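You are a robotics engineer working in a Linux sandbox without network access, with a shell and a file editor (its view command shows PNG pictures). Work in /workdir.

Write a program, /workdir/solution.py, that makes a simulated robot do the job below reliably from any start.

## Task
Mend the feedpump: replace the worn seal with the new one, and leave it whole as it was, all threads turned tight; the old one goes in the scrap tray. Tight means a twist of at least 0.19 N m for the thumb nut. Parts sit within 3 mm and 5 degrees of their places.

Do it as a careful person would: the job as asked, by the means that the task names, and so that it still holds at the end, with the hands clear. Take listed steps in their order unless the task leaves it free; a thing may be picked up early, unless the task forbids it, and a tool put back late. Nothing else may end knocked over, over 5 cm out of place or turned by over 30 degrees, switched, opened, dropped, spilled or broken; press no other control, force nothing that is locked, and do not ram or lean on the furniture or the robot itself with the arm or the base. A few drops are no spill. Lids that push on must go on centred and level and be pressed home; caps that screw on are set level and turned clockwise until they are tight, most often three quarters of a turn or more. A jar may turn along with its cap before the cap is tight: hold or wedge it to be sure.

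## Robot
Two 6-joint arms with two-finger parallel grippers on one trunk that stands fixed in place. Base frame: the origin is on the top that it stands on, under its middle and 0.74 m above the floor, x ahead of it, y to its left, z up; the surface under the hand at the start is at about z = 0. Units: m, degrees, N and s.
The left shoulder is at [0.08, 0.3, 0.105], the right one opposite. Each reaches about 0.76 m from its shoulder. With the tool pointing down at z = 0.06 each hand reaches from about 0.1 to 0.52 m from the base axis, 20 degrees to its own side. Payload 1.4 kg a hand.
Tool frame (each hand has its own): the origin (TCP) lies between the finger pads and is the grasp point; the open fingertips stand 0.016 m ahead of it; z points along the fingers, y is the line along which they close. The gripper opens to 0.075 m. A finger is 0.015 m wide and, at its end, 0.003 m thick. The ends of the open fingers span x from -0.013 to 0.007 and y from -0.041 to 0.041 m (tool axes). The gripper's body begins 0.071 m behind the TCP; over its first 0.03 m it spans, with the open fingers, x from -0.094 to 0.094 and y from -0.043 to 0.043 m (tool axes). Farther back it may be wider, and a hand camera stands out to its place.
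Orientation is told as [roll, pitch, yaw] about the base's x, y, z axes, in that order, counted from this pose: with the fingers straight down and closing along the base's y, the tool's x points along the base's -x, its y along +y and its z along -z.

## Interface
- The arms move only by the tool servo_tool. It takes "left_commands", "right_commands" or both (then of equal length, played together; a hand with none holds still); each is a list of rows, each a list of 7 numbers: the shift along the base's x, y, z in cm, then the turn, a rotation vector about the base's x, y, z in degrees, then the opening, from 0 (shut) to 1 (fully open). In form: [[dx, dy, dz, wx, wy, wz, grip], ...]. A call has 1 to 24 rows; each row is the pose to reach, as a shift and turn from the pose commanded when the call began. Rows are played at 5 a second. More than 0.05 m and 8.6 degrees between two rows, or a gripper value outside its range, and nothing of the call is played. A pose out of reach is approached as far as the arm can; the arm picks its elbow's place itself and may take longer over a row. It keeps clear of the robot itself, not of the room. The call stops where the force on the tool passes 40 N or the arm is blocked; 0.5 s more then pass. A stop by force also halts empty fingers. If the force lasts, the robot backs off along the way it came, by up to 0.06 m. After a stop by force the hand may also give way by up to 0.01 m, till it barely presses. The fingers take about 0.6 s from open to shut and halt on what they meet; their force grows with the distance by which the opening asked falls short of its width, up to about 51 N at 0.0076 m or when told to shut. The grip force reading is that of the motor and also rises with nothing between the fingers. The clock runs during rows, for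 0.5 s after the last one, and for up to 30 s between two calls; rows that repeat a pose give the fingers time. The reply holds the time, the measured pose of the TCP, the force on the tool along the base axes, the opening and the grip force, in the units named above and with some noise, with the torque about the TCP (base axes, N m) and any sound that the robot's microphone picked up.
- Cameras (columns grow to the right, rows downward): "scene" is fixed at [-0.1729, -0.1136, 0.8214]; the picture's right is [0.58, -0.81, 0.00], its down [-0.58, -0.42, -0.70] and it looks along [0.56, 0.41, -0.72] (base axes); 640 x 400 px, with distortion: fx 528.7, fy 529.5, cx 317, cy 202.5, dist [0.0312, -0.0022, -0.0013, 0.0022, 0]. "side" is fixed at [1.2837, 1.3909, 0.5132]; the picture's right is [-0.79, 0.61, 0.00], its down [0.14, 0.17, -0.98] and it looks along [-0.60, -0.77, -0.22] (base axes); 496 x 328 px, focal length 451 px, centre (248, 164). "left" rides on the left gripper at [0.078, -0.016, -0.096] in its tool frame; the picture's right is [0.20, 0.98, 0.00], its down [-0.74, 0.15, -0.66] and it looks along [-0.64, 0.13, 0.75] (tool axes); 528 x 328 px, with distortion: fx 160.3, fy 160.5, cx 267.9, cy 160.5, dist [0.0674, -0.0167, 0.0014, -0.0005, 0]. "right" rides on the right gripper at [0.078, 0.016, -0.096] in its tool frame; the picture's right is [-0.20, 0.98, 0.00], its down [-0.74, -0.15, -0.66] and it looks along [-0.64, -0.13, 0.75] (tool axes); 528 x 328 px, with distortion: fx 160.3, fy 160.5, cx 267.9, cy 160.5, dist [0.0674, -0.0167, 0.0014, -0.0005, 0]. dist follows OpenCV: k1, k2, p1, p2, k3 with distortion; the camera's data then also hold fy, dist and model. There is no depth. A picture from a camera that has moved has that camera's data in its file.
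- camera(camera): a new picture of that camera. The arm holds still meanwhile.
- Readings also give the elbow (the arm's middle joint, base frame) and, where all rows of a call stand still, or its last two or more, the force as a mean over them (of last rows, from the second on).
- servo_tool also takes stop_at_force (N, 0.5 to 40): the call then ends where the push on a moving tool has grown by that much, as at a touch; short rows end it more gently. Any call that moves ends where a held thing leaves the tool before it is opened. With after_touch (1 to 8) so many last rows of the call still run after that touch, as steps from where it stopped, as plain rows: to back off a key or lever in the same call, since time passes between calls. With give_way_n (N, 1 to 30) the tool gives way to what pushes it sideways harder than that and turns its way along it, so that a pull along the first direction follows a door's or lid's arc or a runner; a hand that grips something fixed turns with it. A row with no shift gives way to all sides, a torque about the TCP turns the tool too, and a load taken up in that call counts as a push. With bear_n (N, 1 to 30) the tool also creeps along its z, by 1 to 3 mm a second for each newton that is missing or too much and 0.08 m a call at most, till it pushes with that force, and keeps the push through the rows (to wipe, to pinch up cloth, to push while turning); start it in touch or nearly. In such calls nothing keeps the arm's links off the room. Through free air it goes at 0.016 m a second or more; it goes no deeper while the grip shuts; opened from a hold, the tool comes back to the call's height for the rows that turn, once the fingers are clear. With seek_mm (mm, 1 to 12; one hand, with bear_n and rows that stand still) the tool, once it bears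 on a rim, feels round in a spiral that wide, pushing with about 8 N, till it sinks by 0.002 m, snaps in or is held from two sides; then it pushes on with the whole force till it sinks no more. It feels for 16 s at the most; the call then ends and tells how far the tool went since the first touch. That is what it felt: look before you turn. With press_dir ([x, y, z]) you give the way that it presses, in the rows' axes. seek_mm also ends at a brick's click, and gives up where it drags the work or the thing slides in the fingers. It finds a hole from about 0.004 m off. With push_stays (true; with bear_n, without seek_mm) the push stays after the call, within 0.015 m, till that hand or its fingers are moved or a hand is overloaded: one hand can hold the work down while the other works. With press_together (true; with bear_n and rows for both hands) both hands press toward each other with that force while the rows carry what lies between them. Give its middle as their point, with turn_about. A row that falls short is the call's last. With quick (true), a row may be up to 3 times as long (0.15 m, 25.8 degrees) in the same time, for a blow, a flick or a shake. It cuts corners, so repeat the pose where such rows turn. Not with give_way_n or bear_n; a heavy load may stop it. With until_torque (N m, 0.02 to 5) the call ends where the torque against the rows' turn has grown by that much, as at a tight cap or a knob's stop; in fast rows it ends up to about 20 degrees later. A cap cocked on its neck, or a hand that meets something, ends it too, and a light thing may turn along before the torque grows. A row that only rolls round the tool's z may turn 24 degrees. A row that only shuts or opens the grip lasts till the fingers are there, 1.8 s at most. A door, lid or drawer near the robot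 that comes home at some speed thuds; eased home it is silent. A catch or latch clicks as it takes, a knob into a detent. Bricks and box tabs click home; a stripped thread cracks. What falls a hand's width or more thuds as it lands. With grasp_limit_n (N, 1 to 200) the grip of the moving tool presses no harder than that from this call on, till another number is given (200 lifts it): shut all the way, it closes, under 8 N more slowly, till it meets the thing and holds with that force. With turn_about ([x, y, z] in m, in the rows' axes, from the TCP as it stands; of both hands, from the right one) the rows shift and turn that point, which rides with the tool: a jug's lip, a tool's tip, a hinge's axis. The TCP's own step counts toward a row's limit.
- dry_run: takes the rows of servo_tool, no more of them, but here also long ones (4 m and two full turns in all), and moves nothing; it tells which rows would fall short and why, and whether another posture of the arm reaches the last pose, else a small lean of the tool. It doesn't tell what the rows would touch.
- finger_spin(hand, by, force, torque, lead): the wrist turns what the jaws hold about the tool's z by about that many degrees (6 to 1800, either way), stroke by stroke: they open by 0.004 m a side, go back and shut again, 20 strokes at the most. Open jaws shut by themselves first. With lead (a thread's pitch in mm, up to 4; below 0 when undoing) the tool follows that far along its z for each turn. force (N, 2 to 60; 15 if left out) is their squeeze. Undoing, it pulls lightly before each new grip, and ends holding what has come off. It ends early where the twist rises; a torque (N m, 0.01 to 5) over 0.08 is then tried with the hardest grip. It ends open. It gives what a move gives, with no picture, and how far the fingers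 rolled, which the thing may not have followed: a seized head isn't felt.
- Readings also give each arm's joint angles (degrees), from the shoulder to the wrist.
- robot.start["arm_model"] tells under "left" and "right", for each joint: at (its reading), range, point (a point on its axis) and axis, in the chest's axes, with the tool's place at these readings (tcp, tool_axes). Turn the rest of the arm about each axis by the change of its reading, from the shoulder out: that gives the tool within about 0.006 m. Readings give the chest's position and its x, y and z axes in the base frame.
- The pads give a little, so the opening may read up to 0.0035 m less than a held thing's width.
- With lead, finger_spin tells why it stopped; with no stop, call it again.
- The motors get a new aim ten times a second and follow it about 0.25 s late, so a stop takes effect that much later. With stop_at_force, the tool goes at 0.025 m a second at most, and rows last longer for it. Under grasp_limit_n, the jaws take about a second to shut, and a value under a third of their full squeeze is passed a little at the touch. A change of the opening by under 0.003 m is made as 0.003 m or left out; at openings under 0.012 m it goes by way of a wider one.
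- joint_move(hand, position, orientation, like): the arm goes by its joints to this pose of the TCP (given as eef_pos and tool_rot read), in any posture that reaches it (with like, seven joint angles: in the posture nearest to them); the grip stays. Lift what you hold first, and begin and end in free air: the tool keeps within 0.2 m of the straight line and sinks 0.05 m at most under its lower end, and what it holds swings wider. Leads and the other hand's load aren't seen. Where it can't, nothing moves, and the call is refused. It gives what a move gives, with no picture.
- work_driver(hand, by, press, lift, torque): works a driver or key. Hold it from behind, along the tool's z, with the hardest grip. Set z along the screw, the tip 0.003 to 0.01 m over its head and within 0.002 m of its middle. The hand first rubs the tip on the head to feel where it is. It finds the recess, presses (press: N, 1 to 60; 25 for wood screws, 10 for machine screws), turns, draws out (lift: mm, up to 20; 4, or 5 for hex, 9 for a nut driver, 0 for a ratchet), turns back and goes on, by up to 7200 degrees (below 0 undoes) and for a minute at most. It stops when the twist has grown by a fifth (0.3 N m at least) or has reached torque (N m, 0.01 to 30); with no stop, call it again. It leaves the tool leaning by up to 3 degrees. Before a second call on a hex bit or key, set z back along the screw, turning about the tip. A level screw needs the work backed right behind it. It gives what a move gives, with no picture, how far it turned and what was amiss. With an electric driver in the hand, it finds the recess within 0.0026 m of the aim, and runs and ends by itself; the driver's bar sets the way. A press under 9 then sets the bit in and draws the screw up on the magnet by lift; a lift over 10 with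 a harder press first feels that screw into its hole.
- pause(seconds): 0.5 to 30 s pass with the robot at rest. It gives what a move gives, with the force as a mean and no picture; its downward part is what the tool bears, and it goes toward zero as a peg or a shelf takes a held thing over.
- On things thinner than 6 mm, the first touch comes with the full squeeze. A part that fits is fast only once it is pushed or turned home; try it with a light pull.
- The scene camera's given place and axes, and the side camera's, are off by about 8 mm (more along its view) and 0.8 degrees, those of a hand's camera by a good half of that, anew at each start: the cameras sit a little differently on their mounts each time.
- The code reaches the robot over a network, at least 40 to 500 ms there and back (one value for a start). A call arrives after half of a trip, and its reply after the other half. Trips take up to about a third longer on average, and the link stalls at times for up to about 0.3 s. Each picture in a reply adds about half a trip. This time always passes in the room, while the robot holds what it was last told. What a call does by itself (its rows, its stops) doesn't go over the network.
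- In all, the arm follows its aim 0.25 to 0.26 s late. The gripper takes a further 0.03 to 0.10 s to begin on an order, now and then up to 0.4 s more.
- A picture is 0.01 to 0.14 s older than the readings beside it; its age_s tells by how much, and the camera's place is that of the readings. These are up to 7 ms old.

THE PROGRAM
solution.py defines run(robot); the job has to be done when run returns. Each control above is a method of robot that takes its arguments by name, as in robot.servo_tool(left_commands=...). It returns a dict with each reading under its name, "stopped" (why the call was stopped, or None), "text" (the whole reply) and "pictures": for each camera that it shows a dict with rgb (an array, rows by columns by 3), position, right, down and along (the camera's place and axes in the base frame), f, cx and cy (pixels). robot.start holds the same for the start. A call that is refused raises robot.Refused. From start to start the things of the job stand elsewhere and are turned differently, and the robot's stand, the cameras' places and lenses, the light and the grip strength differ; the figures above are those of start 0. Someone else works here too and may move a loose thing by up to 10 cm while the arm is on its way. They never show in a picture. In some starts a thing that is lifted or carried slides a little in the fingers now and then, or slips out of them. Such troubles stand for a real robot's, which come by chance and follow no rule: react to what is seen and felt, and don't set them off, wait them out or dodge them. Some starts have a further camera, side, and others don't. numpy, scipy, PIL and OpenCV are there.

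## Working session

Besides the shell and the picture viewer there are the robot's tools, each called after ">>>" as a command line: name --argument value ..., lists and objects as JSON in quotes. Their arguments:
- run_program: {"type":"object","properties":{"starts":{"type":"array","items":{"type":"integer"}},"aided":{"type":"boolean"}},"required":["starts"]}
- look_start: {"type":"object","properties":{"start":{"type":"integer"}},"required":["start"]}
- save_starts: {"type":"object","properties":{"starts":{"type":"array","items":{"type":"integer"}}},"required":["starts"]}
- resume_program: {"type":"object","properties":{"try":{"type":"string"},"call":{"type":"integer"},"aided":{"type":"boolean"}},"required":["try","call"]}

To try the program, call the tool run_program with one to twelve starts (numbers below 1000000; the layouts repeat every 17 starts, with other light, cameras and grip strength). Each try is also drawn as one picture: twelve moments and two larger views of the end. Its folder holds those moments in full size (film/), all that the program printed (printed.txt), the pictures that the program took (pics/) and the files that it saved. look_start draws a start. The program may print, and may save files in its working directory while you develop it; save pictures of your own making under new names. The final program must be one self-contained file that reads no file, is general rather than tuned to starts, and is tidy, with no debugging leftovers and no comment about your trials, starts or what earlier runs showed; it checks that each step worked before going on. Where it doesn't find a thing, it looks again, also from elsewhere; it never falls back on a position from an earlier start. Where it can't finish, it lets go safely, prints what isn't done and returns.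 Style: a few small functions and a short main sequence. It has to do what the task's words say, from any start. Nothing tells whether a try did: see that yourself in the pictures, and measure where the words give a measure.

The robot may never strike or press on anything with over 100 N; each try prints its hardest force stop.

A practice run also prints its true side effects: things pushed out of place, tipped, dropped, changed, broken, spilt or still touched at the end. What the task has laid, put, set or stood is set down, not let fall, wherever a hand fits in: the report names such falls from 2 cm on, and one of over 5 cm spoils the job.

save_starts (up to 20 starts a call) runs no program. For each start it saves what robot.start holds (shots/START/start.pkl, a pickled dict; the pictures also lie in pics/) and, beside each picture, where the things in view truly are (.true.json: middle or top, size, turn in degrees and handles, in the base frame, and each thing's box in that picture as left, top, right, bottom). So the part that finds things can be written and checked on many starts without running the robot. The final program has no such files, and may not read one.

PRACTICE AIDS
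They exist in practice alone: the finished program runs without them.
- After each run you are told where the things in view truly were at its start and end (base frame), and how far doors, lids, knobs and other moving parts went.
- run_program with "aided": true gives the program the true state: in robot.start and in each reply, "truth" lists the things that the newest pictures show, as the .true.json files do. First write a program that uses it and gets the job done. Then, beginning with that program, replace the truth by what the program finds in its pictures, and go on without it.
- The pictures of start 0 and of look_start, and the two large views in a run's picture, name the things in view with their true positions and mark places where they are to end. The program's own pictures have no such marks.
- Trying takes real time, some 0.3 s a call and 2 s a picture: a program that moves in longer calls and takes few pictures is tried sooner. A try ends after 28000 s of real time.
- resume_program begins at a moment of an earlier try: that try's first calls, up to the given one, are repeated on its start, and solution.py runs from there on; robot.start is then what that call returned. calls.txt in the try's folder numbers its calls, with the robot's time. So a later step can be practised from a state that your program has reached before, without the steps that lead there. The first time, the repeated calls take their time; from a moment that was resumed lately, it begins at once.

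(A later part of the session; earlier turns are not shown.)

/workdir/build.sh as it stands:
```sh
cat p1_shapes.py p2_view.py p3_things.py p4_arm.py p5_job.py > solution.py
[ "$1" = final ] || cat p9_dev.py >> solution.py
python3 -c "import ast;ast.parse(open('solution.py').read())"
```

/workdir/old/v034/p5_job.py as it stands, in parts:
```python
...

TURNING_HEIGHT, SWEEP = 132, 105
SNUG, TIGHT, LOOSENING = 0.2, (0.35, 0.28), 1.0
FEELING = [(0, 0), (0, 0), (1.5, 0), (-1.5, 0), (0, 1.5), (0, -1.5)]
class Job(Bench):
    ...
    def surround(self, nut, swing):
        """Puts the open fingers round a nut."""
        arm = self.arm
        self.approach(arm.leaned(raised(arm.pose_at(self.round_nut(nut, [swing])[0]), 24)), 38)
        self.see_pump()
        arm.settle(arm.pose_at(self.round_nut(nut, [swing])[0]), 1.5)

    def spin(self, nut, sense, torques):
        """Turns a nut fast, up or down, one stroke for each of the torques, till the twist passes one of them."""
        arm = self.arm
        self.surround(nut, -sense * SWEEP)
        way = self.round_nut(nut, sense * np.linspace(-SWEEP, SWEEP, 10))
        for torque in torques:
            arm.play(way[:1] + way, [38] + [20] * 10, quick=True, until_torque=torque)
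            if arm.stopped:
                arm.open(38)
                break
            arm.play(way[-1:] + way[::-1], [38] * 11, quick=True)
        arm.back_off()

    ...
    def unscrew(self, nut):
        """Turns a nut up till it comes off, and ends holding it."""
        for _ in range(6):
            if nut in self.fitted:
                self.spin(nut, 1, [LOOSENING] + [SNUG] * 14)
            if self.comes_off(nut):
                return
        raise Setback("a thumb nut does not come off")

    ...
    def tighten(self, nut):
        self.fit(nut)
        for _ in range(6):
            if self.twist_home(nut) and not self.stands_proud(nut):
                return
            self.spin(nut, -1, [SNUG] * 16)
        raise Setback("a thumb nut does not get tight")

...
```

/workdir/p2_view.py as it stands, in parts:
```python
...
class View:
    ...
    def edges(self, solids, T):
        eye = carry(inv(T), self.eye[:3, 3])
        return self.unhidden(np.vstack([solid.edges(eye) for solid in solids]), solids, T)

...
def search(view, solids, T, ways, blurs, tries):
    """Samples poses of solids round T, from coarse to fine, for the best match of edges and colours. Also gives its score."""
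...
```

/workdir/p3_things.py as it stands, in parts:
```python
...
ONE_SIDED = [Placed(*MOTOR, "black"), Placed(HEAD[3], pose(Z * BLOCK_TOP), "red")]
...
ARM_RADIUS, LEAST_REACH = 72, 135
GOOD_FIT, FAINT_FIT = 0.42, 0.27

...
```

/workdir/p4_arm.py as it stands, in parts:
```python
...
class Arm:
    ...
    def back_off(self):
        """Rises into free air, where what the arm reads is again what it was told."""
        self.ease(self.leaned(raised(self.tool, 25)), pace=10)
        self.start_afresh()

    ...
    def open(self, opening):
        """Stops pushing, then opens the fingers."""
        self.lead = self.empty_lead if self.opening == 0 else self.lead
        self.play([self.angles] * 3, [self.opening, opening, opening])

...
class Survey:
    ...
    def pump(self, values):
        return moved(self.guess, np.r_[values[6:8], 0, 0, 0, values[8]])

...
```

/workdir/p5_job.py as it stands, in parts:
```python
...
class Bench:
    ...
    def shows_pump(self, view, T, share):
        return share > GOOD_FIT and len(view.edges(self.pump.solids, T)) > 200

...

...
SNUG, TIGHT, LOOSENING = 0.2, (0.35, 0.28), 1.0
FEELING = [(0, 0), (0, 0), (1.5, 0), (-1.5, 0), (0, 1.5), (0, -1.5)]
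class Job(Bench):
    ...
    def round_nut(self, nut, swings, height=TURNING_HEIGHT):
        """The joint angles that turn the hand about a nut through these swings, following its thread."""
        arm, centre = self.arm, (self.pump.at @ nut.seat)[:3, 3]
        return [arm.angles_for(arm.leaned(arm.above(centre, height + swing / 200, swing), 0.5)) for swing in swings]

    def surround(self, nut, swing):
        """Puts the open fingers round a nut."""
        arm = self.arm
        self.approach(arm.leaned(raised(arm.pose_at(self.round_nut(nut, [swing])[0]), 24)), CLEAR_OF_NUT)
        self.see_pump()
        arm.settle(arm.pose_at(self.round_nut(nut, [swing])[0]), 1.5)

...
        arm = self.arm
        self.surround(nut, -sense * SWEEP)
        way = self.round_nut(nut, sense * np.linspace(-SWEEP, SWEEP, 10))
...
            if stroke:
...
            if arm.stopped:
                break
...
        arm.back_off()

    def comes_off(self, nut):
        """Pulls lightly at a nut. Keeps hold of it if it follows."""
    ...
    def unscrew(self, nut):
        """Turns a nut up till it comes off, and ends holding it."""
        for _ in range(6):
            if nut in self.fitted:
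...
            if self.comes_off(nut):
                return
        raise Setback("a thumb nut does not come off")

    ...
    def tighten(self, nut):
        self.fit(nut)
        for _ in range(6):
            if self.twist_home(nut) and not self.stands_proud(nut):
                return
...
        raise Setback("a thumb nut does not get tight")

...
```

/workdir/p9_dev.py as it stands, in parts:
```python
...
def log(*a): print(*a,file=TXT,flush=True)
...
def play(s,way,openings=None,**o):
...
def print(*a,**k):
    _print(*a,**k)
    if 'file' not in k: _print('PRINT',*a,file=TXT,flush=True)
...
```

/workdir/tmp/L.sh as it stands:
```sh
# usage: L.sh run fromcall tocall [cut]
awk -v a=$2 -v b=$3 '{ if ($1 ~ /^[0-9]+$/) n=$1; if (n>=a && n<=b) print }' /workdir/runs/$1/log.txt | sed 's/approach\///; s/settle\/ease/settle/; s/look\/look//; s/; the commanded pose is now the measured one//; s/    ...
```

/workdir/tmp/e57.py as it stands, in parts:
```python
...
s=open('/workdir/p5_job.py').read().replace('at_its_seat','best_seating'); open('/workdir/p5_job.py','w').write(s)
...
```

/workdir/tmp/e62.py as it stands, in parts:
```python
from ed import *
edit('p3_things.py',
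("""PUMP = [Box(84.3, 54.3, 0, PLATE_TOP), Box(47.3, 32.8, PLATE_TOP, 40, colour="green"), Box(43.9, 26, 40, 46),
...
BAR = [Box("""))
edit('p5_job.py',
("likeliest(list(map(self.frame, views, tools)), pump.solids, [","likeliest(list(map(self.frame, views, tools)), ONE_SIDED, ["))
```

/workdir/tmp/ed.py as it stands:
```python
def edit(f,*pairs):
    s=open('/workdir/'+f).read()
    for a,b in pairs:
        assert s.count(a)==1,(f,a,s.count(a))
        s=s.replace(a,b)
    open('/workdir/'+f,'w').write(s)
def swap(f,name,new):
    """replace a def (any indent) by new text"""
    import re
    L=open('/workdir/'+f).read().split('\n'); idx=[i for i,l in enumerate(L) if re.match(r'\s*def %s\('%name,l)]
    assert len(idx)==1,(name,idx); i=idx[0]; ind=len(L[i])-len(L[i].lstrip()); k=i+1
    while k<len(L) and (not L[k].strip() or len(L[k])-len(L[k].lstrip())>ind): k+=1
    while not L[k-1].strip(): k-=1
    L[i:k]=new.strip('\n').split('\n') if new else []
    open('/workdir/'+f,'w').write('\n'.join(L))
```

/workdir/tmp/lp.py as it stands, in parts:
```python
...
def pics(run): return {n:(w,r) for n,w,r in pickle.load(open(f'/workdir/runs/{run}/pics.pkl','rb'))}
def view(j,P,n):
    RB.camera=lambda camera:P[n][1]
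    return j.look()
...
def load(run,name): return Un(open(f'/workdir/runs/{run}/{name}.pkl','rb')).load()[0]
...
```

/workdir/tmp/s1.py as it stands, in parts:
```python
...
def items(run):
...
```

```bash
cd /workdir/tmp && cat > e63.py <<'EOF'
from ed import *
swap('p5_job.py','spin','''
    def spin(self, nut, sense, torque):
        """Turns a nut fast, up or down, stroke by stroke, till it has run its thread or the twist passes the torque."""
        arm = self.arm
        self.surround(nut, -sense * SWEEP)
        way = self.round_nut(nut, sense * np.linspace(-SWEEP, SWEEP, 10))
        for stroke in range(15):
            if stroke:
                arm.play(way[-1:] + way[::-1], [CLEAR_OF_NUT] * 11, quick=True)
            arm.play(way[:1] + way, [CLEAR_OF_NUT] + [ON_NUT] * 10, quick=True, until_torque=torque)
            if arm.stopped:
                break
        arm.open(CLEAR_OF_NUT)
        arm.back_off()
''')
edit('p5_job.py',
("TURNING_HEIGHT, SWEEP = 132, 105\n","TURNING_HEIGHT, SWEEP, CLEAR_OF_NUT, ON_NUT = 132, 105, 45, 20\n"),
("self.spin(nut, 1, [LOOSENING] + [SNUG] * 14)","self.spin(nut, 1, LOOSENING)"),
("self.spin(nut, -1, [SNUG] * 16)","self.spin(nut, -1, SNUG)"),
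("[0]), 24)), 38)","[0]), 24)), CLEAR_OF_NUT)"),
("            arm.open(38)\n","            arm.open(CLEAR_OF_NUT)\n"))
EOF
python3 e63.py; grep -n "38" ../p5_job.py
```

```text
198:        if share < 0.38 or better > share + 0.08 and apart(shifted, seen) > 3:
414:        for along, depth, turn, side, lean in product(alongs, depths, range(0, 360, 15), (0, -3, 3), (-20, 0, 20, 38)):
789:        arm.open(np.clip(1.3 * arm.width, 38, FULL_OPENING))
```

```bash
cd /workdir/tmp && cat > t10.py <<'EOF'
import pickle,glob,numpy as np,cv2
rows=[]
for d in sorted(glob.glob('/workdir/runs/03[1-46]_start*')):
    L=pickle.load(open(d+'/pics.pkl','rb')); ims=[next(iter(r['pictures'].values()))['rgb'].astype(np.float32) for n,w,r in L if 'begin/measure_pump' in w][:6]
    last='';m=[];tr=[];hs=[]; prev=''
    for l in open(d+'/log.txt'):
        if ' PIC ' in l: last=l.split()[2]
        elif '. fit_pump' in l and 'begin/measure_pump' in last: m.append(float(l.split()[2]))
        elif '. hunt' in l and len(hs)<2: hs.append(float(prev.split(';')[0].split()[-1]))
        prev=l
    g=[im.mean(-1) for im in ims]
    noise=np.median([np.median(np.abs(cv2.Laplacian(x,-1))) for x in g])
    sharp=np.mean([np.percentile(np.hypot(cv2.Sobel(x,-1,1,0),cv2.Sobel(x,-1,0,1)),98)/8 for x in g])
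    rows.append((np.median(np.array(m[:12]).reshape(-1,2).max(1)),d[-12:],np.median([np.median(x[:150]) for x in g]),noise,sharp,hs))
rows.sort(key=lambda r:r[0])
for r in rows[:14]+rows[14::6]: print('%.2f %s grey %.0f noise %.1f sharp %.1f %s'%r)
EOF
python3 t10.py
```

```text
0.67 031_start200 grey 100 noise 1.7 sharp 28.4 [2.46, 2.15]
nan 031_start201 grey nan noise nan sharp nan []
0.45 034_start237 grey 82 noise 3.0 sharp 18.9 [1.55, 1.38]
0.46 036_start248 grey 112 noise 2.7 sharp 23.4 [2.15, 2.08]
0.49 036_start249 grey 97 noise 2.7 sharp 22.0 [1.64, 1.49]
0.51 036_start242 grey 99 noise 3.0 sharp 22.4 [2.17, 2.32]
0.52 036_start245 grey 107 noise 2.3 sharp 23.0 [2.3, 2.36]
0.53 033_start227 grey 101 noise 3.7 sharp 21.3 [1.95, 2.18]
0.55 033_start221 grey 113 noise 3.5 sharp 28.3 [2.12, 2.46]
0.55 034_start232 grey 108 noise 2.0 sharp 24.8 [1.55, 1.62]
0.57 034_start238 grey 123 noise 3.8 sharp 27.6 [2.04, 2.42]
0.58 034_start221 grey 114 noise 3.5 sharp 28.2 [2.19, 2.47]
0.58 032_start202 grey 91 noise 3.7 sharp 24.2 [1.85, 2.22]
0.59 031_start202 grey 94 noise 3.7 sharp 24.4 [1.83, 2.31]
0.59 032_start215 grey 104 noise 5.3 sharp 25.4 [1.98, 1.79]
0.61 034_start231 grey 110 noise 2.3 sharp 29.6 [2.39, 2.69]
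0.64 034_start230 grey 92 noise 3.3 sharp 26.3 [2.39, 2.5]
0.65 036_start247 grey 96 noise 2.3 sharp 28.8 [2.35, 2.55]
0.67 032_start213 grey 112 noise 1.7 sharp 30.6 [2.34, 2.61]
0.69 036_start250 grey 103 noise 2.3 sharp 32.5 [1.89, 2.52]
0.70 036_start246 grey 126 noise 4.3 sharp 37.8 [2.54, 2.73]
0.72 031_start207 grey 108 noise 2.0 sharp 37.0 [2.0, 2.66]
numpy/_core/fromnumeric.py:3860: RuntimeWarning: Mean of empty slice.
  return _methods._mean(a, axis=axis, dtype=dtype,
numpy/_core/_methods.py:144: RuntimeWarning: invalid value encountered in scalar divide
  ret = ret.dtype.type(ret / rcount)
```

```bash
cd /workdir/tmp && cat > e64.py <<'EOF'
from ed import *
edit('p3_things.py',("GOOD_FIT, FAINT_FIT = 0.42, 0.27","GOOD_FIT, FAIR_FIT, FAINT_FIT = 0.42, 0.33, 0.27"))
edit('p5_job.py',
("return share > GOOD_FIT and len(view.edges(self.pump.solids, T)) > 200","return share > FAIR_FIT and len(view.edges(self.pump.solids, T)) > 200"),
("if share < 0.38 or better","if share < FAINT_FIT or better"))
EOF
python3 e64.py; cd ../runs; python3 - <<'EOF'
import glob,re,collections
R=collections.defaultdict(list)
for d in sorted(glob.glob('03[1-46]_start*')):
    for l in open(d+'/log.txt'):
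        m=re.search(r'\. check (.*) (True|False) \[(.*?)\]',l)
        if m and m[2]=='True' and m[3]: R[m[1]].append((max(map(float,m[3].split(','))),d[-3:]))
        m=re.search(r'\. stands_proud (True|False) \[(.*?)\]',l)
        if m: R['proud'].append((float(m[2].split(',')[-1]),d[-3:]))
        m=re.search(r'\. align (.*?) \[(.*?)\]',l)
        if m: R['align '+m[1]].append((float(m[2].split(',')[-1]),d[-3:]))
        m=re.search(r'spot_pump .*?\] \[(.*?)\]',l)
        if m: R['spot'].append((max(map(float,m[1].split(','))),d[-3:]))
for k,v in R.items(): print(k,len(v),sorted(v)[:6])
EOF
```

```text
spot 59 [(0.49, '240'), (0.51, '213'), (0.51, '242'), (0.52, '227'), (0.55, '238'), (0.57, '232')]
scrap tray 58 [(0.69, '202'), (0.7, '237'), (0.73, '202'), (0.73, '220'), (0.73, '249'), (0.74, '219')]
new seal 131 [(0.32, '221'), (0.38, '221'), (0.41, '221'), (0.44, '236'), (0.47, '200'), (0.48, '249')]
align new seal 55 [(0.39, '249'), (0.41, '226'), (0.42, '248'), (0.43, '237'), (0.44, '242'), (0.46, '238')]
seal collar 114 [(0.47, '237'), (0.52, '227'), (0.55, '232'), (0.55, '248'), (0.58, '202'), (0.58, '249')]
align seal collar 56 [(0.36, '248'), (0.39, '249'), (0.42, '245'), (0.44, '242'), (0.46, '227'), (0.47, '237')]
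pump head 148 [(0.39, '249'), (0.44, '108'), (0.45, '249'), (0.48, '219'), (0.49, '237'), (0.49, '253')]
align pump head 49 [(0.62, '249'), (0.67, '242'), (0.68, '245'), (0.68, '248'), (0.72, '227'), (0.75, '205')]
clamp bar 106 [(0.28, '235'), (0.5, '248'), (0.51, '227'), (0.6, '220'), (0.6, '242'), (0.61, '249')]
align clamp bar 49 [(0.62, '248'), (0.67, '249'), (0.68, '222'), (0.68, '230'), (0.68, '245'), (0.69, '242')]
thumb nut 203 [(0.37, '249'), (0.38, '249'), (0.42, '220'), (0.42, '249'), (0.42, '249'), (0.43, '227')]
align thumb nut 101 [(0.55, '248'), (0.56, '245'), (0.58, '248'), (0.6, '227'), (0.61, '227'), (0.61, '242')]
proud 200 [(0.44, '203'), (0.44, '227'), (0.47, '248'), (0.47, '248'), (0.48, '203'), (0.48, '226')]
```

```bash
cd /workdir && sh build.sh && mkdir -p old/v037 && cp p*.py old/v037/ && cat dev.json
```

```text
{}
```

>>> run_program --starts '[251,252,254,255,256,257,258,259,260,261,287,304]'

```text
start 251: the program ran to its end; ended at 1493 s after 490 calls; force stops 0; side effects: none; picture: runs/037_start251/film.png
truly, at the start (base frame, m): wash block middle [0.322, 0.202, 0.054], turned -135.0 degrees; new seal middle [0.395, 0.182, 0.005], turned -101.0 degrees; pump head middle [0.322, 0.202, 0.082], turned -135.0 degrees; clamp bar middle [0.322, 0.202, 0.107], turned -135.0 degrees; thumb nut middle [0.342, 0.221, 0.117], turned -135.0 degrees; thumb nut middle [0.302, 0.182, 0.117], turned -135.0 degrees; pmp scrap top [0.18, 0.06, 0.004], turned -135.0 degrees; scrap tray middle [0.18, 0.06, 0.013], turned -135.0 degrees; leaflet middle [0.587, -0.019, 0.133], turned -122.0 degrees
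truly, at the end (base frame, m): wash block middle [0.322, 0.202, 0.054], turned -135.0 degrees; new seal middle [0.322, 0.201, 0.075], turned -91.0 degrees; pump head middle [0.322, 0.202, 0.082], turned -135.0 degrees; clamp bar middle [0.321, 0.201, 0.106], turned -135.0 degrees; thumb nut middle [0.342, 0.221, 0.117], turned 86.0 degrees; thumb nut middle [0.302, 0.182, 0.117], turned -12.0 degrees; worn seal middle [0.18, 0.055, 0.009], turned -136.0 degrees; pmp scrap top [0.18, 0.06, 0.004], turned -135.0 degrees; scrap tray middle [0.18, 0.06, 0.013], turned -135.0 degrees; leaflet middle [0.587, -0.019, 0.133], turned -122.0 degrees
take off the pump head: stopped in row 10 (left hand): the held thing left the tool; the commanded pose is now the measured one
The pump has its new seal and is whole again.

start 252: the program ran to its end; ended at 1488 s after 557 calls; force stops 0; side effects: none; picture: runs/037_start252/film.png
truly, at the start (base frame, m): wash block middle [0.286, 0.166, 0.054], turned -135.0 degrees; new seal middle [0.475, 0.177, 0.005], turned 85.0 degrees; pump head middle [0.286, 0.166, 0.082], turned -135.0 degrees; clamp bar middle [0.286, 0.166, 0.107], turned -135.0 degrees; thumb nut middle [0.306, 0.186, 0.117], turned -135.0 degrees; thumb nut middle [0.267, 0.146, 0.117], turned -135.0 degrees; pmp scrap top [0.145, 0.025, 0.004], turned -135.0 degrees; scrap tray middle [0.145, 0.025, 0.013], turned -135.0 degrees; leaflet middle [0.628, -0.026, 0.133], turned -134.0 degrees
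truly, at the end (base frame, m): wash block middle [0.286, 0.166, 0.054], turned -135.0 degrees; new seal middle [0.287, 0.166, 0.075], turned 113.0 degrees; pump head middle [0.287, 0.166, 0.082], turned -135.0 degrees; clamp bar middle [0.286, 0.166, 0.106], turned -135.0 degrees; thumb nut middle [0.306, 0.186, 0.117], turned 55.0 degrees; thumb nut middle [0.267, 0.146, 0.117], turned 10.0 degrees; pmp scrap top [0.145, 0.025, 0.004], turned -135.0 degrees; scrap tray middle [0.145, 0.025, 0.013], turned -135.0 degrees; leaflet middle [0.628, -0.026, 0.133], turned -134.0 degrees
The pump has its new seal and is whole again.

start 254: the program ran to its end; ended at 1390 s after 510 calls; force stops 0; side effects: none; picture: runs/037_start254/film.png
truly, at the start (base frame, m): wash block middle [0.357, 0.237, 0.054], turned -135.0 degrees; new seal middle [0.434, 0.341, 0.005], turned -32.0 degrees; pump head middle [0.357, 0.237, 0.082], turned -135.0 degrees; clamp bar middle [0.357, 0.237, 0.107], turned -135.0 degrees; thumb nut middle [0.377, 0.257, 0.117], turned -135.0 degrees; thumb nut middle [0.337, 0.217, 0.117], turned -135.0 degrees; pmp scrap top [0.216, 0.095, 0.004], turned -135.0 degrees; leaflet middle [0.554, 0.082, 0.133], turned -144.0 degrees; scrap tray middle [0.216, 0.095, 0.013], turned -135.0 degrees
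truly, at the end (base frame, m): wash block middle [0.357, 0.237, 0.054], turned -135.0 degrees; pump head middle [0.357, 0.237, 0.082], turned -135.0 degrees; clamp bar middle [0.357, 0.237, 0.106], turned -135.0 degrees; thumb nut middle [0.377, 0.257, 0.117], turned 117.0 degrees; thumb nut middle [0.337, 0.217, 0.117], turned 92.0 degrees; worn seal middle [0.217, 0.094, 0.009], turned -135.0 degrees; pmp scrap top [0.216, 0.095, 0.004], turned -135.0 degrees; scrap tray middle [0.216, 0.095, 0.013], turned -135.0 degrees; leaflet middle [0.554, 0.082, 0.133], turned -144.0 degrees
The pump has its new seal and is whole again.

start 255: the program ran to its end; ended at 1496 s after 525 calls; force stops 0; side effects: none; picture: runs/037_start255/film.png
truly, at the start (base frame, m): wash block middle [0.392, 0.272, 0.054], turned -135.0 degrees; new seal middle [0.455, 0.177, 0.005], turned 20.0 degrees; pump head middle [0.392, 0.272, 0.082], turned -135.0 degrees; clamp bar middle [0.392, 0.272, 0.107], turned -135.0 degrees; thumb nut middle [0.412, 0.292, 0.117], turned -135.0 degrees; thumb nut middle [0.373, 0.252, 0.117], turned -135.0 degrees; pmp scrap top [0.251, 0.131, 0.004], turned -135.0 degrees; scrap tray middle [0.251, 0.131, 0.013], turned -135.0 degrees; leaflet middle [0.572, -0.001, 0.133], turned -152.0 degrees
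truly, at the end (base frame, m): wash block middle [0.393, 0.273, 0.054], turned -135.0 degrees; new seal middle [0.393, 0.273, 0.075], turned 119.0 degrees; pump head middle [0.393, 0.272, 0.082], turned -136.0 degrees; clamp bar middle [0.393, 0.272, 0.106], turned -136.0 degrees; thumb nut middle [0.412, 0.292, 0.117], turned 69.0 degrees; thumb nut middle [0.373, 0.252, 0.117], turned -88.0 degrees; worn seal middle [0.254, 0.128, 0.009], turned -167.0 degrees; pmp scrap top [0.251, 0.131, 0.004], turned -135.0 degrees; scrap tray middle [0.251, 0.131, 0.013], turned -135.0 degrees; leaflet middle [0.572, -0.001, 0.133], turned -152.0 degrees
take off the pump head: stopped in row 10 (left hand): the held thing left the tool; the commanded pose is now the measured one
The pump has its new seal and is whole again.

start 256: the program ran to its end; ended at 1371 s after 474 calls; force stops 0; side effects: none; picture: runs/037_start256/film.png
truly, at the start (base frame, m): wash block middle [0.322, 0.202, 0.054], turned -135.0 degrees; new seal middle [0.398, 0.379, 0.005], turned -47.0 degrees; pump head middle [0.322, 0.202, 0.082], turned -135.0 degrees; clamp bar middle [0.322, 0.202, 0.107], turned -135.0 degrees; thumb nut middle [0.342, 0.221, 0.117], turned -135.0 degrees; thumb nut middle [0.302, 0.182, 0.117], turned -135.0 degrees; pmp scrap top [0.18, 0.06, 0.004], turned -135.0 degrees; scrap tray middle [0.18, 0.06, 0.013], turned -135.0 degrees; leaflet middle [0.526, -0.042, 0.133], turned -144.0 degrees
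truly, at the end (base frame, m): wash block middle [0.322, 0.201, 0.054], turned -135.0 degrees; new seal middle [0.322, 0.201, 0.075], turned -125.0 degrees; pump head middle [0.322, 0.202, 0.082], turned -135.0 degrees; clamp bar middle [0.322, 0.201, 0.106], turned -135.0 degrees; thumb nut middle [0.342, 0.221, 0.117], turned 117.0 degrees; thumb nut middle [0.302, 0.182, 0.117], turned 112.0 degrees; worn seal middle [0.184, 0.059, 0.009], turned -134.0 degrees; pmp scrap top [0.18, 0.06, 0.004], turned -135.0 degrees; scrap tray middle [0.18, 0.06, 0.013], turned -135.0 degrees; leaflet middle [0.526, -0.042, 0.133], turned -144.0 degrees
The pump has its new seal and is whole again.

start 257: the program ran to its end; ended at 503 s after 175 calls; force stops 0; side effects: none; picture: runs/037_start257/film.png
truly, at the start (base frame, m): wash block middle [0.322, 0.202, 0.054], turned -135.0 degrees; new seal middle [0.343, 0.349, 0.005], turned 82.0 degrees; pump head middle [0.322, 0.202, 0.082], turned -135.0 degrees; clamp bar middle [0.322, 0.202, 0.107], turned -135.0 degrees; thumb nut middle [0.342, 0.221, 0.117], turned -135.0 degrees; thumb nut middle [0.302, 0.182, 0.117], turned -135.0 degrees; pmp scrap top [0.18, 0.06, 0.004], turned -135.0 degrees; scrap tray middle [0.18, 0.06, 0.013], turned -135.0 degrees; leaflet middle [0.591, -0.003, 0.133], turned -122.0 degrees
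truly, at the end (base frame, m): wash block middle [0.322, 0.201, 0.054], turned -135.0 degrees; new seal middle [0.343, 0.349, 0.005], turned 82.0 degrees; pump head middle [0.322, 0.202, 0.082], turned -135.0 degrees; clamp bar middle [0.197, 0.217, 0.005], turned -135.0 degrees; thumb nut middle [0.44, 0.286, 0.007], turned 151.0 degrees; thumb nut middle [0.26, 0.334, 0.007], turned 159.0 degrees; pmp scrap top [0.18, 0.06, 0.004], turned -135.0 degrees; scrap tray middle [0.18, 0.06, 0.013], turned -135.0 degrees; leaflet middle [0.591, -0.003, 0.133], turned -122.0 degrees
take off the pump head: something is in the hand's way
take off the pump head: something is in the hand's way
take off the pump head: something is in the hand's way
take off the pump head: something is in the hand's way
take off the pump head: something is in the hand's way
take off the pump head: something is in the hand's way
get clear: something is in the hand's way
get clear: something is in the hand's way
get clear: something is in the hand's way
get clear: something is in the hand's way
get clear: something is in the hand's way
get clear: something is in the hand's way
Not done: take off the pump head, take off the seal collar, scrap the worn seal, fit the new seal, fit the seal collar, fit the pump head, fit the clamp bar, screw on a thumb nut, screw on a thumb nut, tighten a thumb nut again, tighten a thumb nut again, take the hand away

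start 258: the program ran to its end; ended at 1168 s after 440 calls; force stops 0; side effects: none; picture: runs/037_start258/film.png
truly, at the start (base frame, m): wash block middle [0.357, 0.237, 0.054], turned -135.0 degrees; new seal middle [0.437, 0.362, 0.005], turned 142.0 degrees; pump head middle [0.357, 0.237, 0.082], turned -135.0 degrees; clamp bar middle [0.357, 0.237, 0.107], turned -135.0 degrees; thumb nut middle [0.377, 0.257, 0.117], turned -135.0 degrees; thumb nut middle [0.337, 0.217, 0.117], turned -135.0 degrees; pmp scrap top [0.216, 0.095, 0.004], turned -135.0 degrees; leaflet middle [0.595, 0.077, 0.133], turned -146.0 degrees; scrap tray middle [0.216, 0.095, 0.013], turned -135.0 degrees
truly, at the end (base frame, m): wash block middle [0.357, 0.237, 0.054], turned -135.0 degrees; pump head middle [0.357, 0.237, 0.082], turned -135.0 degrees; clamp bar middle [0.357, 0.237, 0.106], turned -135.0 degrees; thumb nut middle [0.377, 0.257, 0.117], turned 74.0 degrees; thumb nut middle [0.337, 0.217, 0.117], turned 88.0 degrees; worn seal middle [0.217, 0.092, 0.009], turned -135.0 degrees; pmp scrap top [0.216, 0.095, 0.004], turned -135.0 degrees; scrap tray middle [0.216, 0.095, 0.013], turned -135.0 degrees; leaflet middle [0.595, 0.077, 0.133], turned -146.0 degrees
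The pump has its new seal and is whole again.

start 259: the program ran to its end; ended at 1337 s after 484 calls; force stops 0; side effects: none; picture: runs/037_start259/film.png
truly, at the start (base frame, m): wash block middle [0.322, 0.202, 0.054], turned -135.0 degrees; new seal middle [0.478, 0.231, 0.005], turned 175.0 degrees; pump head middle [0.322, 0.202, 0.082], turned -135.0 degrees; clamp bar middle [0.322, 0.202, 0.107], turned -135.0 degrees; thumb nut middle [0.342, 0.221, 0.117], turned -135.0 degrees; thumb nut middle [0.302, 0.182, 0.117], turned -135.0 degrees; pmp scrap top [0.18, 0.06, 0.004], turned -135.0 degrees; leaflet middle [0.532, -0.002, 0.133], turned -138.0 degrees; scrap tray middle [0.18, 0.06, 0.013], turned -135.0 degrees
truly, at the end (base frame, m): wash block middle [0.322, 0.201, 0.054], turned -135.0 degrees; pump head middle [0.322, 0.202, 0.082], turned -135.0 degrees; clamp bar middle [0.322, 0.202, 0.106], turned -135.0 degrees; thumb nut middle [0.342, 0.221, 0.117], turned 96.0 degrees; thumb nut middle [0.302, 0.182, 0.117], turned 162.0 degrees; worn seal middle [0.181, 0.057, 0.009], turned 136.0 degrees; pmp scrap top [0.18, 0.06, 0.004], turned -135.0 degrees; scrap tray middle [0.18, 0.06, 0.013], turned -135.0 degrees; leaflet middle [0.532, -0.002, 0.133], turned -137.0 degrees
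take off the thumb nut: stopped in row 2 (left hand): the held thing left the tool; the commanded pose is now the measured one
The pump has its new seal and is whole again.

start 260: the program ran to its end; ended at 1391 s after 529 calls; force stops 0; side effects: none; picture: runs/037_start260/film.png
truly, at the start (base frame, m): wash block middle [0.322, 0.202, 0.054], turned -135.0 degrees; new seal middle [0.423, 0.25, 0.005], turned 78.0 degrees; pump head middle [0.322, 0.202, 0.082], turned -135.0 degrees; clamp bar middle [0.322, 0.202, 0.107], turned -135.0 degrees; thumb nut middle [0.342, 0.221, 0.117], turned -135.0 degrees; thumb nut middle [0.302, 0.182, 0.117], turned -135.0 degrees; pmp scrap top [0.18, 0.06, 0.004], turned -135.0 degrees; leaflet middle [0.506, -0.03, 0.133], turned -145.0 degrees; scrap tray middle [0.18, 0.06, 0.013], turned -135.0 degrees
truly, at the end (base frame, m): wash block middle [0.322, 0.201, 0.054], turned -135.0 degrees; pump head middle [0.322, 0.202, 0.082], turned -136.0 degrees; clamp bar middle [0.322, 0.201, 0.106], turned -135.0 degrees; thumb nut middle [0.342, 0.221, 0.117], turned 108.0 degrees; thumb nut middle [0.302, 0.182, 0.117], turned 137.0 degrees; worn seal middle [0.181, 0.057, 0.009], turned 136.0 degrees; pmp scrap top [0.18, 0.06, 0.004], turned -135.0 degrees; leaflet middle [0.506, -0.03, 0.133], turned -145.0 degrees; scrap tray middle [0.18, 0.06, 0.013], turned -135.0 degrees
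The pump has its new seal and is whole again.

start 261: the program ran to its end; ended at 1427 s after 518 calls; force stops 0; side effects: none; picture: runs/037_start261/film.png
truly, at the start (base frame, m): wash block middle [0.392, 0.272, 0.054], turned -135.0 degrees; new seal middle [0.29, 0.298, 0.005], turned 59.0 degrees; pump head middle [0.392, 0.272, 0.082], turned -135.0 degrees; clamp bar middle [0.392, 0.272, 0.107], turned -135.0 degrees; thumb nut middle [0.412, 0.292, 0.117], turned -135.0 degrees; thumb nut middle [0.373, 0.252, 0.117], turned -135.0 degrees; pmp scrap top [0.251, 0.131, 0.004], turned -135.0 degrees; scrap tray middle [0.251, 0.131, 0.013], turned -135.0 degrees; leaflet middle [0.71, 0.053, 0.133], turned -132.0 degrees
truly, at the end (base frame, m): wash block middle [0.392, 0.272, 0.054], turned -135.0 degrees; new seal middle [0.392, 0.272, 0.075], turned 12.0 degrees; pump head middle [0.392, 0.272, 0.082], turned -136.0 degrees; clamp bar middle [0.392, 0.272, 0.106], turned -135.0 degrees; thumb nut middle [0.412, 0.292, 0.117], turned 130.0 degrees; thumb nut middle [0.373, 0.252, 0.117], turned -21.0 degrees; worn seal middle [0.255, 0.13, 0.009], turned -135.0 degrees; pmp scrap top [0.251, 0.131, 0.004], turned -135.0 degrees; scrap tray middle [0.251, 0.131, 0.013], turned -135.0 degrees; leaflet middle [0.71, 0.053, 0.133], turned -132.0 degrees
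The pump has its new seal and is whole again.

start 287: the program ran to its end; ended at 1424 s after 470 calls; force stops 0; side effects: none; picture: runs/037_start287/film.png
truly, at the start (base frame, m): wash block middle [0.235, -0.08, 0.054], turned -90.0 degrees; new seal middle [0.222, 0.154, 0.005], turned -41.0 degrees; pump head middle [0.235, -0.08, 0.082], turned -90.0 degrees; clamp bar middle [0.235, -0.08, 0.107], turned -90.0 degrees; thumb nut middle [0.235, -0.052, 0.117], turned -90.0 degrees; thumb nut middle [0.235, -0.108, 0.117], turned -90.0 degrees; pmp scrap top [0.235, -0.28, 0.004], turned -90.0 degrees; scrap tray middle [0.235, -0.28, 0.013], turned -90.0 degrees; leaflet middle [0.564, -0.105, 0.133], turned -80.0 degrees
truly, at the end (base frame, m): wash block middle [0.235, -0.08, 0.054], turned -90.0 degrees; new seal middle [0.235, -0.08, 0.075], turned 64.0 degrees; pump head middle [0.235, -0.08, 0.082], turned -90.0 degrees; clamp bar middle [0.235, -0.08, 0.106], turned -91.0 degrees; thumb nut middle [0.235, -0.052, 0.117], turned 101.0 degrees; thumb nut middle [0.235, -0.108, 0.117], turned 126.0 degrees; worn seal middle [0.239, -0.281, 0.009], turned -180.0 degrees; pmp scrap top [0.235, -0.28, 0.004], turned -90.0 degrees; scrap tray middle [0.235, -0.28, 0.013], turned -90.0 degrees; leaflet middle [0.564, -0.105, 0.133], turned -80.0 degrees
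The pump has its new seal and is whole again.

start 304: the program ran to its end; ended at 1274 s after 483 calls; force stops 0; side effects: none; picture: runs/037_start304/film.png
truly, at the start (base frame, m): wash block middle [0.235, -0.08, 0.054], turned -90.0 degrees; new seal middle [0.222, 0.154, 0.005], turned -41.0 degrees; pump head middle [0.235, -0.08, 0.082], turned -90.0 degrees; clamp bar middle [0.235, -0.08, 0.107], turned -90.0 degrees; thumb nut middle [0.235, -0.052, 0.117], turned -90.0 degrees; thumb nut middle [0.235, -0.108, 0.117], turned -90.0 degrees; pmp scrap top [0.235, -0.28, 0.004], turned -90.0 degrees; scrap tray middle [0.235, -0.28, 0.013], turned -90.0 degrees; leaflet middle [0.564, -0.105, 0.133], turned -80.0 degrees
truly, at the end (base frame, m): wash block middle [0.235, -0.08, 0.054], turned -90.0 degrees; new seal middle [0.235, -0.08, 0.075], turned 74.0 degrees; pump head middle [0.235, -0.08, 0.082], turned -91.0 degrees; clamp bar middle [0.235, -0.08, 0.106], turned -90.0 degrees; thumb nut middle [0.235, -0.052, 0.117], turned 133.0 degrees; thumb nut middle [0.235, -0.108, 0.117], turned 120.0 degrees; worn seal middle [0.232, -0.281, 0.009], turned -180.0 degrees; pmp scrap top [0.235, -0.28, 0.004], turned -90.0 degrees; scrap tray middle [0.235, -0.28, 0.013], turned -90.0 degrees; leaflet middle [0.564, -0.105, 0.133], turned -80.0 degrees
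The pump has its new seal and is whole again.
```

```bash
cd /workdir/tmp; sh L.sh 037_start257 136 175 175 "travel/go"
```

```text
136 t418 set_down/settle [ 89.3 -101.8 34.4][ 0.3 -14.9 179.7] F [ 0 0 -1] w24.8 g58 
 . settle lead [-0. 0.1 -0. -0.6 0.1 0.4] miss [-1.9 0.6 -0.7 -0. 0.5 -0.2]
137 t422 set_down/touch_down/ease [ 88.9 -97.7 20.8][ -0.7 -15.3 -179.9] F [0 0 6] w24.8 g58 
 . touch_down 0.7
138 t424 set_down/let_go/open [ 89.3 -97.6 20.9][ -0.7 -15.2 -179.9] F [0 0 0] w37.7 g0 
139 t425 set_down/let_go/rise/move [ 90. -98.4 38.5][ -0.2 -15.1 179.8] F [ 0 3 -3] w37.7 g0 
==== step 4 take off the pump head call 139 cpu 82
143 t433 free/grasp/settle [ 32.5 -0.1 132.5][ 0.1 -19.9 180. ] F [0 1 0] w51.7 g0 
 . settle lead [-0.1 -0.1 0.1 -0.4 -0.1 0.1] miss [-0.1 0.1 -0.5 -0. 0.2 0. ]
144 PIC free/grasp/see_pump/ 
 . fit_pump 0.71 [ 3.5 0. 0.2 0.3 0.2 -0.2]
145 t439 free/grasp/settle [33.3 -0.4 82.4][ 0. -19.9 179.9] F [0 0 0] w51.7 g0 
 . settle lead [-0.2 -0. -0. -0.4 -0. 0.1] miss [-0.9 -0.3 -0.6 -0. 0.1 -0.1]
146 t440 free/grasp/hold/hold/shut [32.9 -0.5 82.4][ 0.2 -19.9 179.9] F [-1 -1 0] w39.8 g58 
 . hold pump head part in tool [-24. -0. 30.2]
147 t443 lift/move [ 33.8 -0.4 125.5][ 4.7 -17.8 179.4] F [ -1 4 -24] w40.5 g58 
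148 t446 lift/settle [ 33.8 -0.6 126. ][ 4.6 -17.5 179.4] F [ 1 2 -21] w40.1 g58 
PRINT take off the pump head: something is in the hand's way
149 t447 recover/get_clear/lift/move [ 34. -0.7 127.5][ 7.9 -16.1 179. ] F [-10 10 -33] w41.5 g58 
150 t450 recover/get_clear/lift/settle [ 34. -0.7 128.5][ 8.8 -15.4 179.2] F [ -5 6 -26] w41.8 g58 
PRINT take off the pump head: something is in the hand's way
151 t450 recover/get_clear/lift/move [ 33.8 -0.8 128.9][ 9.8 -15. 179.1] F [-10 8 -33] w42.2 g58 
152 t453 recover/get_clear/lift/settle [ 33.9 -0.4 129.6][ 10.2 -14.6 179.1] F [ -6 6 -27] w42.5 g58 
PRINT take off the pump head: something is in the hand's way
153 t454 recover/get_clear/lift/move [ 33.7 -0.5 129.9][ 10.1 -14.5 179.2] F [ -6 6 -29] w42.5 g58 
154 t457 recover/get_clear/lift/settle [ 33.9 -0.4 130.3][ 10.2 -14.3 179.3] F [ -4 6 -27] w42.5 g58 
PRINT take off the pump head: something is in the hand's way
155 t458 recover/get_clear/lift/move [ 33.9 -0.3 130.3][ 10.2 -14.3 179.3] F [ -5 6 -28] w42.5 g58 
156 t461 recover/get_clear/lift/settle [ 33.8 -0.4 130.6][ 10.2 -14.1 179.4] F [ -6 6 -29] w42.5 g58 
PRINT take off the pump head: something is in the hand's way
157 t462 recover/get_clear/lift/move [ 33.5 -0.6 130.7][ 10.2 -14. 179.5] F [ -6 6 -30] w42.5 g58 
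158 t465 recover/get_clear/lift/settle [ 33.8 -0.1 131.2][ 10.2 -13.8 179.4] F [ -3 4 -26] w42.5 g58 
PRINT take off the pump head: something is in the hand's way
==== step 5 get clear call 158 cpu 84
159 t466 get_clear/lift/move [ 33.7 -0. 131.1][ 10.3 -13.8 179.4] F [ -6 6 -29] w42.5 g58 
160 t469 get_clear/lift/settle [ 33.8 0.1 131.5][ 10.2 -13.6 179.4] F [ -5 7 -28] w42.5 g58 
PRINT get clear: something is in the hand's way
161 t470 get_clear/lift/move [ 33.6 -0.1 131.5][ 10.3 -13.6 179.5] F [ -6 6 -30] w42.5 g58 
162 t472 get_clear/lift/settle [ 33.5 -0.2 131.7][ 10.3 -13.6 179.4] F [ -8 5 -28] w42.5 g58 
PRINT get clear: something is in the hand's way
163 t473 get_clear/lift/move [ 33.5 -0.5 132. ][ 10.2 -13.6 179.5] F [ -4 2 -25] w42.5 g58 
164 t476 get_clear/lift/settle [ 33.5 -0.3 132.2][ 10. -13.5 179.4] F [ -4 3 -25] w42.2 g57 
PRINT get clear: something is in the hand's way
165 t477 get_clear/lift/move [ 33.2 -0.5 132.1][ 10. -13.5 179.5] F [ -6 5 -27] w42.2 g58 
166 t480 get_clear/lift/settle [ 33.6 -0.4 132.3][ 10. -13.4 179.6] F [ -6 4 -27] w42.2 g58 
PRINT get clear: something is in the hand's way
167 t481 get_clear/lift/move [ 33.6 -0.4 132.4][ 10. -13.4 179.6] F [ -6 4 -27] w42.2 g58 
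168 t484 get_clear/lift/settle [ 33.8 0.1 133. ][ 9.9 -13.2 179.5] F [ -4 5 -27] w42.2 g58 
PRINT get clear: something is in the hand's way
169 t485 get_clear/lift/move [ 33.8 0.1 133. ][ 9.9 -13.2 179.5] F [ -5 5 -27] w42.2 g58 
170 t488 get_clear/lift/settle [ 33.7 0.1 133.5][ 10.1 -13.1 179.5] F [ -5 4 -26] w42.2 g58 
PRINT get clear: something is in the hand's way
==== step 6 let go call 170 cpu 85
171 t493 unload/touch_down/ease [ 33.6 -0.3 130.1][ 9.7 -13.2 179.4] F [-6 2 -4] w41.8 g58 
172 t496 unload/touch_down/ease [ 33.6 0.3 129.3][ 9. -13.3 179.4] F [-2 1 0] w41.5 g58 
 . touch_down -4.1
173 t498 unload/let_go/open [ 33.7 0.2 129.8][ 9. -13.3 179.4] F [-1 0 -1] w54.7 g0 
174 t500 unload/let_go/rise/move [ 34.2 -1.2 177.5][ 0.8 -16. -178.5] F [ 0 0 -1] w54.7 g0 
==== step 7 take the hand away call 174 cpu 85
PRINT Not done: take off the pump head, take off the seal collar, scrap the worn seal, fit the new seal, fit the seal collar, fit the pump head, fit the clamp bar, screw on a 
END call 175 t 502.8 cpu 85
```

```bash
cd /workdir/tmp && for d in ../runs/037_start*; do echo "$(basename $d): $(awk '/==== step/ {k=$3} $3 ~ /spin$/ {n[k]++} /comes_off\/ease/ {c[k]++} $3 ~ /twist_home$/ {t[k]++} END {for (i=1;i<15;i++) if (n[i]||t[i]) printf "s%d:%d/%d/%d  ", i, (n[i]+1)/2, c[i], t[i]}' $d/log.txt)"; done; grep -E "scrap/" ../runs/037_start252/log.txt | grep -v "settle\|travel" | cut -c1-150 | tail -8
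```

```text
037_start251: s1:15/1/0  s2:15/1/0  s11:10/0/3  s12:10/0/3  s13:0/0/1  s14:0/0/1  
037_start252: s1:15/1/0  s2:15/1/0  s11:9/0/5  s12:9/0/9  s13:0/0/1  s14:0/0/1  
037_start254: s1:15/1/0  s2:15/1/0  s11:9/0/5  s12:10/0/5  s13:0/0/1  s14:0/0/1  
037_start255: s1:15/1/0  s2:15/1/0  s11:10/0/3  s12:9/0/5  s13:0/0/1  s14:0/0/1  
037_start256: s1:15/1/0  s2:15/1/0  s11:9/0/5  s12:10/0/3  s13:0/0/1  s14:0/0/1  
037_start257: s1:15/1/0  s2:15/1/0  
037_start258: s1:15/1/0  s2:15/1/0  s11:10/0/3  s12:10/0/3  s13:0/0/1  s14:0/0/1  
037_start259: s1:15/1/0  s2:15/1/0  s11:10/0/3  s12:10/0/3  s13:0/0/1  s14:0/0/1  
037_start260: s1:15/1/0  s2:15/1/0  s11:9/0/5  s12:9/0/5  s13:0/0/1  s14:0/0/1  
037_start261: s1:15/1/0  s2:15/1/0  s11:10/0/3  s12:8/0/7  s13:0/0/1  s14:0/0/1  
037_start287: s1:15/1/0  s2:15/1/0  s11:10/0/3  s12:10/0/3  s13:0/0/1  s14:0/0/1  
037_start304: s1:15/1/0  s2:15/1/0  s11:10/0/3  s12:10/0/3  s13:0/0/1  s14:0/0/1  
174 PIC scrap/free/grasp/see_pump/look/look 
176 t520 scrap/free/grasp/hold/hold/shut [-0.3 -0.8 90. ][  0.1  -0.1 180. ] F [0 1 1] w19.7 g60  
177 t522 scrap/lift/move [ -1.2  -0.2 121.3][   0.5    0.  -180. ] F [ 1 -1 -2] w19.7 g60  
181 PIC scrap/look_at/look/look 
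184 t542 scrap/set_down/touch_down/ease [202.6   0.1  26.2][-0.5 -0.7 89.6] F [0 0 5] w19.7 g60  
185 t543 scrap/set_down/let_go/open [202.8  -0.3  26.7][-0.5 -0.7 89.6] F [0 0 0] w32.8 g0  
186 t544 scrap/set_down/let_go/rise/move [202.5  -1.1  43.2][-0.3 -0.1 89.5] F [ 0 -2 -2] w32.8 g0  
```

```bash
cd /workdir/runs && python3 - <<'EOF'
import glob,re,numpy as np
rows=[]
for d in sorted(glob.glob('03[1-7]_start*')):
    L=open(d+'/log.txt').read().split('\n')
    for i,l in enumerate(L):
        if 'hold pump head' in l and 'grasp' in L[i-1]:
            nums=lambda s:[float(x) for x in re.findall(r'-?\d+\.?\d*',s[s.index('['):s.index(' w')])]
            try:
                a,b=nums(L[i-1]),nums(L[i+1]); nset=sum('lift/settle' in x for x in L[i+1:i+7])
                lead=next((x for x in L[i+1:i+8] if 'settle lead' in x),'')
                rows.append((b[8],d[-9:],np.round(np.array(b[:6])-a[:6],1).tolist(),b[6:],a[0],nset,re.sub(' +',' ',lead[18:60])))
            except Exception as e: pass
            break
rows.sort()
print(len(rows))
for r in rows[:9]+rows[9::8]: print(*r[1:])
EOF
```

```text
80
_start257 [0.9, 0.1, 43.1, 4.5, 2.1, -0.5] [-1.0, 4.0, -24.0] 32.9 2 
5_start36 [1.7, -3.5, 67.5, 1.4, 0.5, -0.5] [-2.0, 1.0, -8.0] 33.1 2  [-0.2 -1. -1. -0.6 0.9 -0.2] miss [-1.
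5_start42 [4.1, -4.4, 66.0, 1.5, 1.3, 359.5] [-4.0, 1.0, -8.0] 32.2 2  [-0.1 -1.1 -1.3 -1.1 0.6 -0.3] miss [-1.
5_start44 [5.6, -4.5, 67.2, 1.8, 2.0, 359.3] [-3.0, 0.0, -8.0] 32.4 2  [ 0. -1. -0.7 -1.4 0.9 0.2] miss [-1.
5_start45 [2.1, -4.4, 66.9, 1.6, 1.1, -0.5] [-4.0, 2.0, -8.0] 33.3 2  [-0.2 -1.6 -0.8 -0.7 1. -0. ] miss [-0.
_start200 [2.1, -5.1, 67.2, 1.8, 0.6, -0.8] [-5.0, 3.0, -8.0] 32.7 2  [ 0. -1.1 -1. -0.5 1.1 0.1] miss [-1.
_start204 [2.5, -4.3, 66.0, 1.4, 1.1, -0.5] [-5.0, 0.0, -8.0] 32.3 3  [ 0. -1.1 -1.3 -0.9 1.3 0.2] miss [-1.
_start211 [1.1, -3.7, 67.1, 1.3, 0.7, -0.4] [-3.0, 3.0, -8.0] 32.9 2  [-0.1 -1.1 -1.1 -0.2 1.1 0.3] miss [-0.
_start212 [5.0, -4.7, 66.8, 1.5, 1.4, -0.3] [-4.0, 0.0, -8.0] 32.9 3  [-0.1 -1.3 -0.8 -1.4 0.9 -0.1] miss [ 1.
_start219 [4.4, -3.3, 66.0, 1.0, 1.2, -0.2] [0.0, 0.0, -8.0] 32.8 3  [-0.1 -1.1 -1.1 -1.6 -0.9 0.1] miss [-0.
_start238 [2.5, -3.9, 66.2, 1.5, 1.2, -0.3] [-4.0, 1.0, -8.0] 32.9 3  [-0.3 -1.8 0.1 -2.2 0.7 -0. ] miss [-0.
_start108 [3.9, -5.6, 67.0, 1.9, 1.4, -0.7] [-4.0, 1.0, -7.0] 32.8 3  [-0.2 -1.4 -1. -1.1 0.9 -0.2] miss [-0.
_start237 [2.4, -4.4, 68.2, 1.5, 0.9, 359.5] [-2.0, 1.0, -7.0] 32.5 2  [-0.1 -1.2 -0.8 -1.2 0.9 0. ] miss [-2.
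5_start47 [0.2, -1.7, 64.9, 1.0, 0.5, -0.4] [-1.0, 1.0, -6.0] 32.7 2  [-0. -1.1 -0.9 -0.5 1. -0.1] miss [-0.
_start216 [2.1, -4.0, 65.8, 1.6, 0.9, -0.5] [-1.0, 1.0, -6.0] 32.6 2  [-0.1 -1.2 -0.8 -0.8 1.2 0. ] miss [-1.
_start233 [2.3, -3.1, 65.6, 1.7, 0.9, -0.7] [-2.0, 2.0, -6.0] 34.0 3  [-0.1 -1.5 -0.6 -0.9 0.9 0.1] miss [ 1.
_start256 [1.1, -3.9, 68.2, 1.4, 0.5, 359.5] [-2.0, 1.0, -6.0] 32.5 2  [ 0.1 -1.2 -0.7 -0.6 1.3 0.1] miss [-0.
_start261 [3.1, -4.4, 66.5, 1.9, 1.4, 359.4] [-3.0, 0.0, -5.0] 32.8 3  [ 0.2 -1.3 -0.6 -1.2 1. -0.1] miss [ 0.
```

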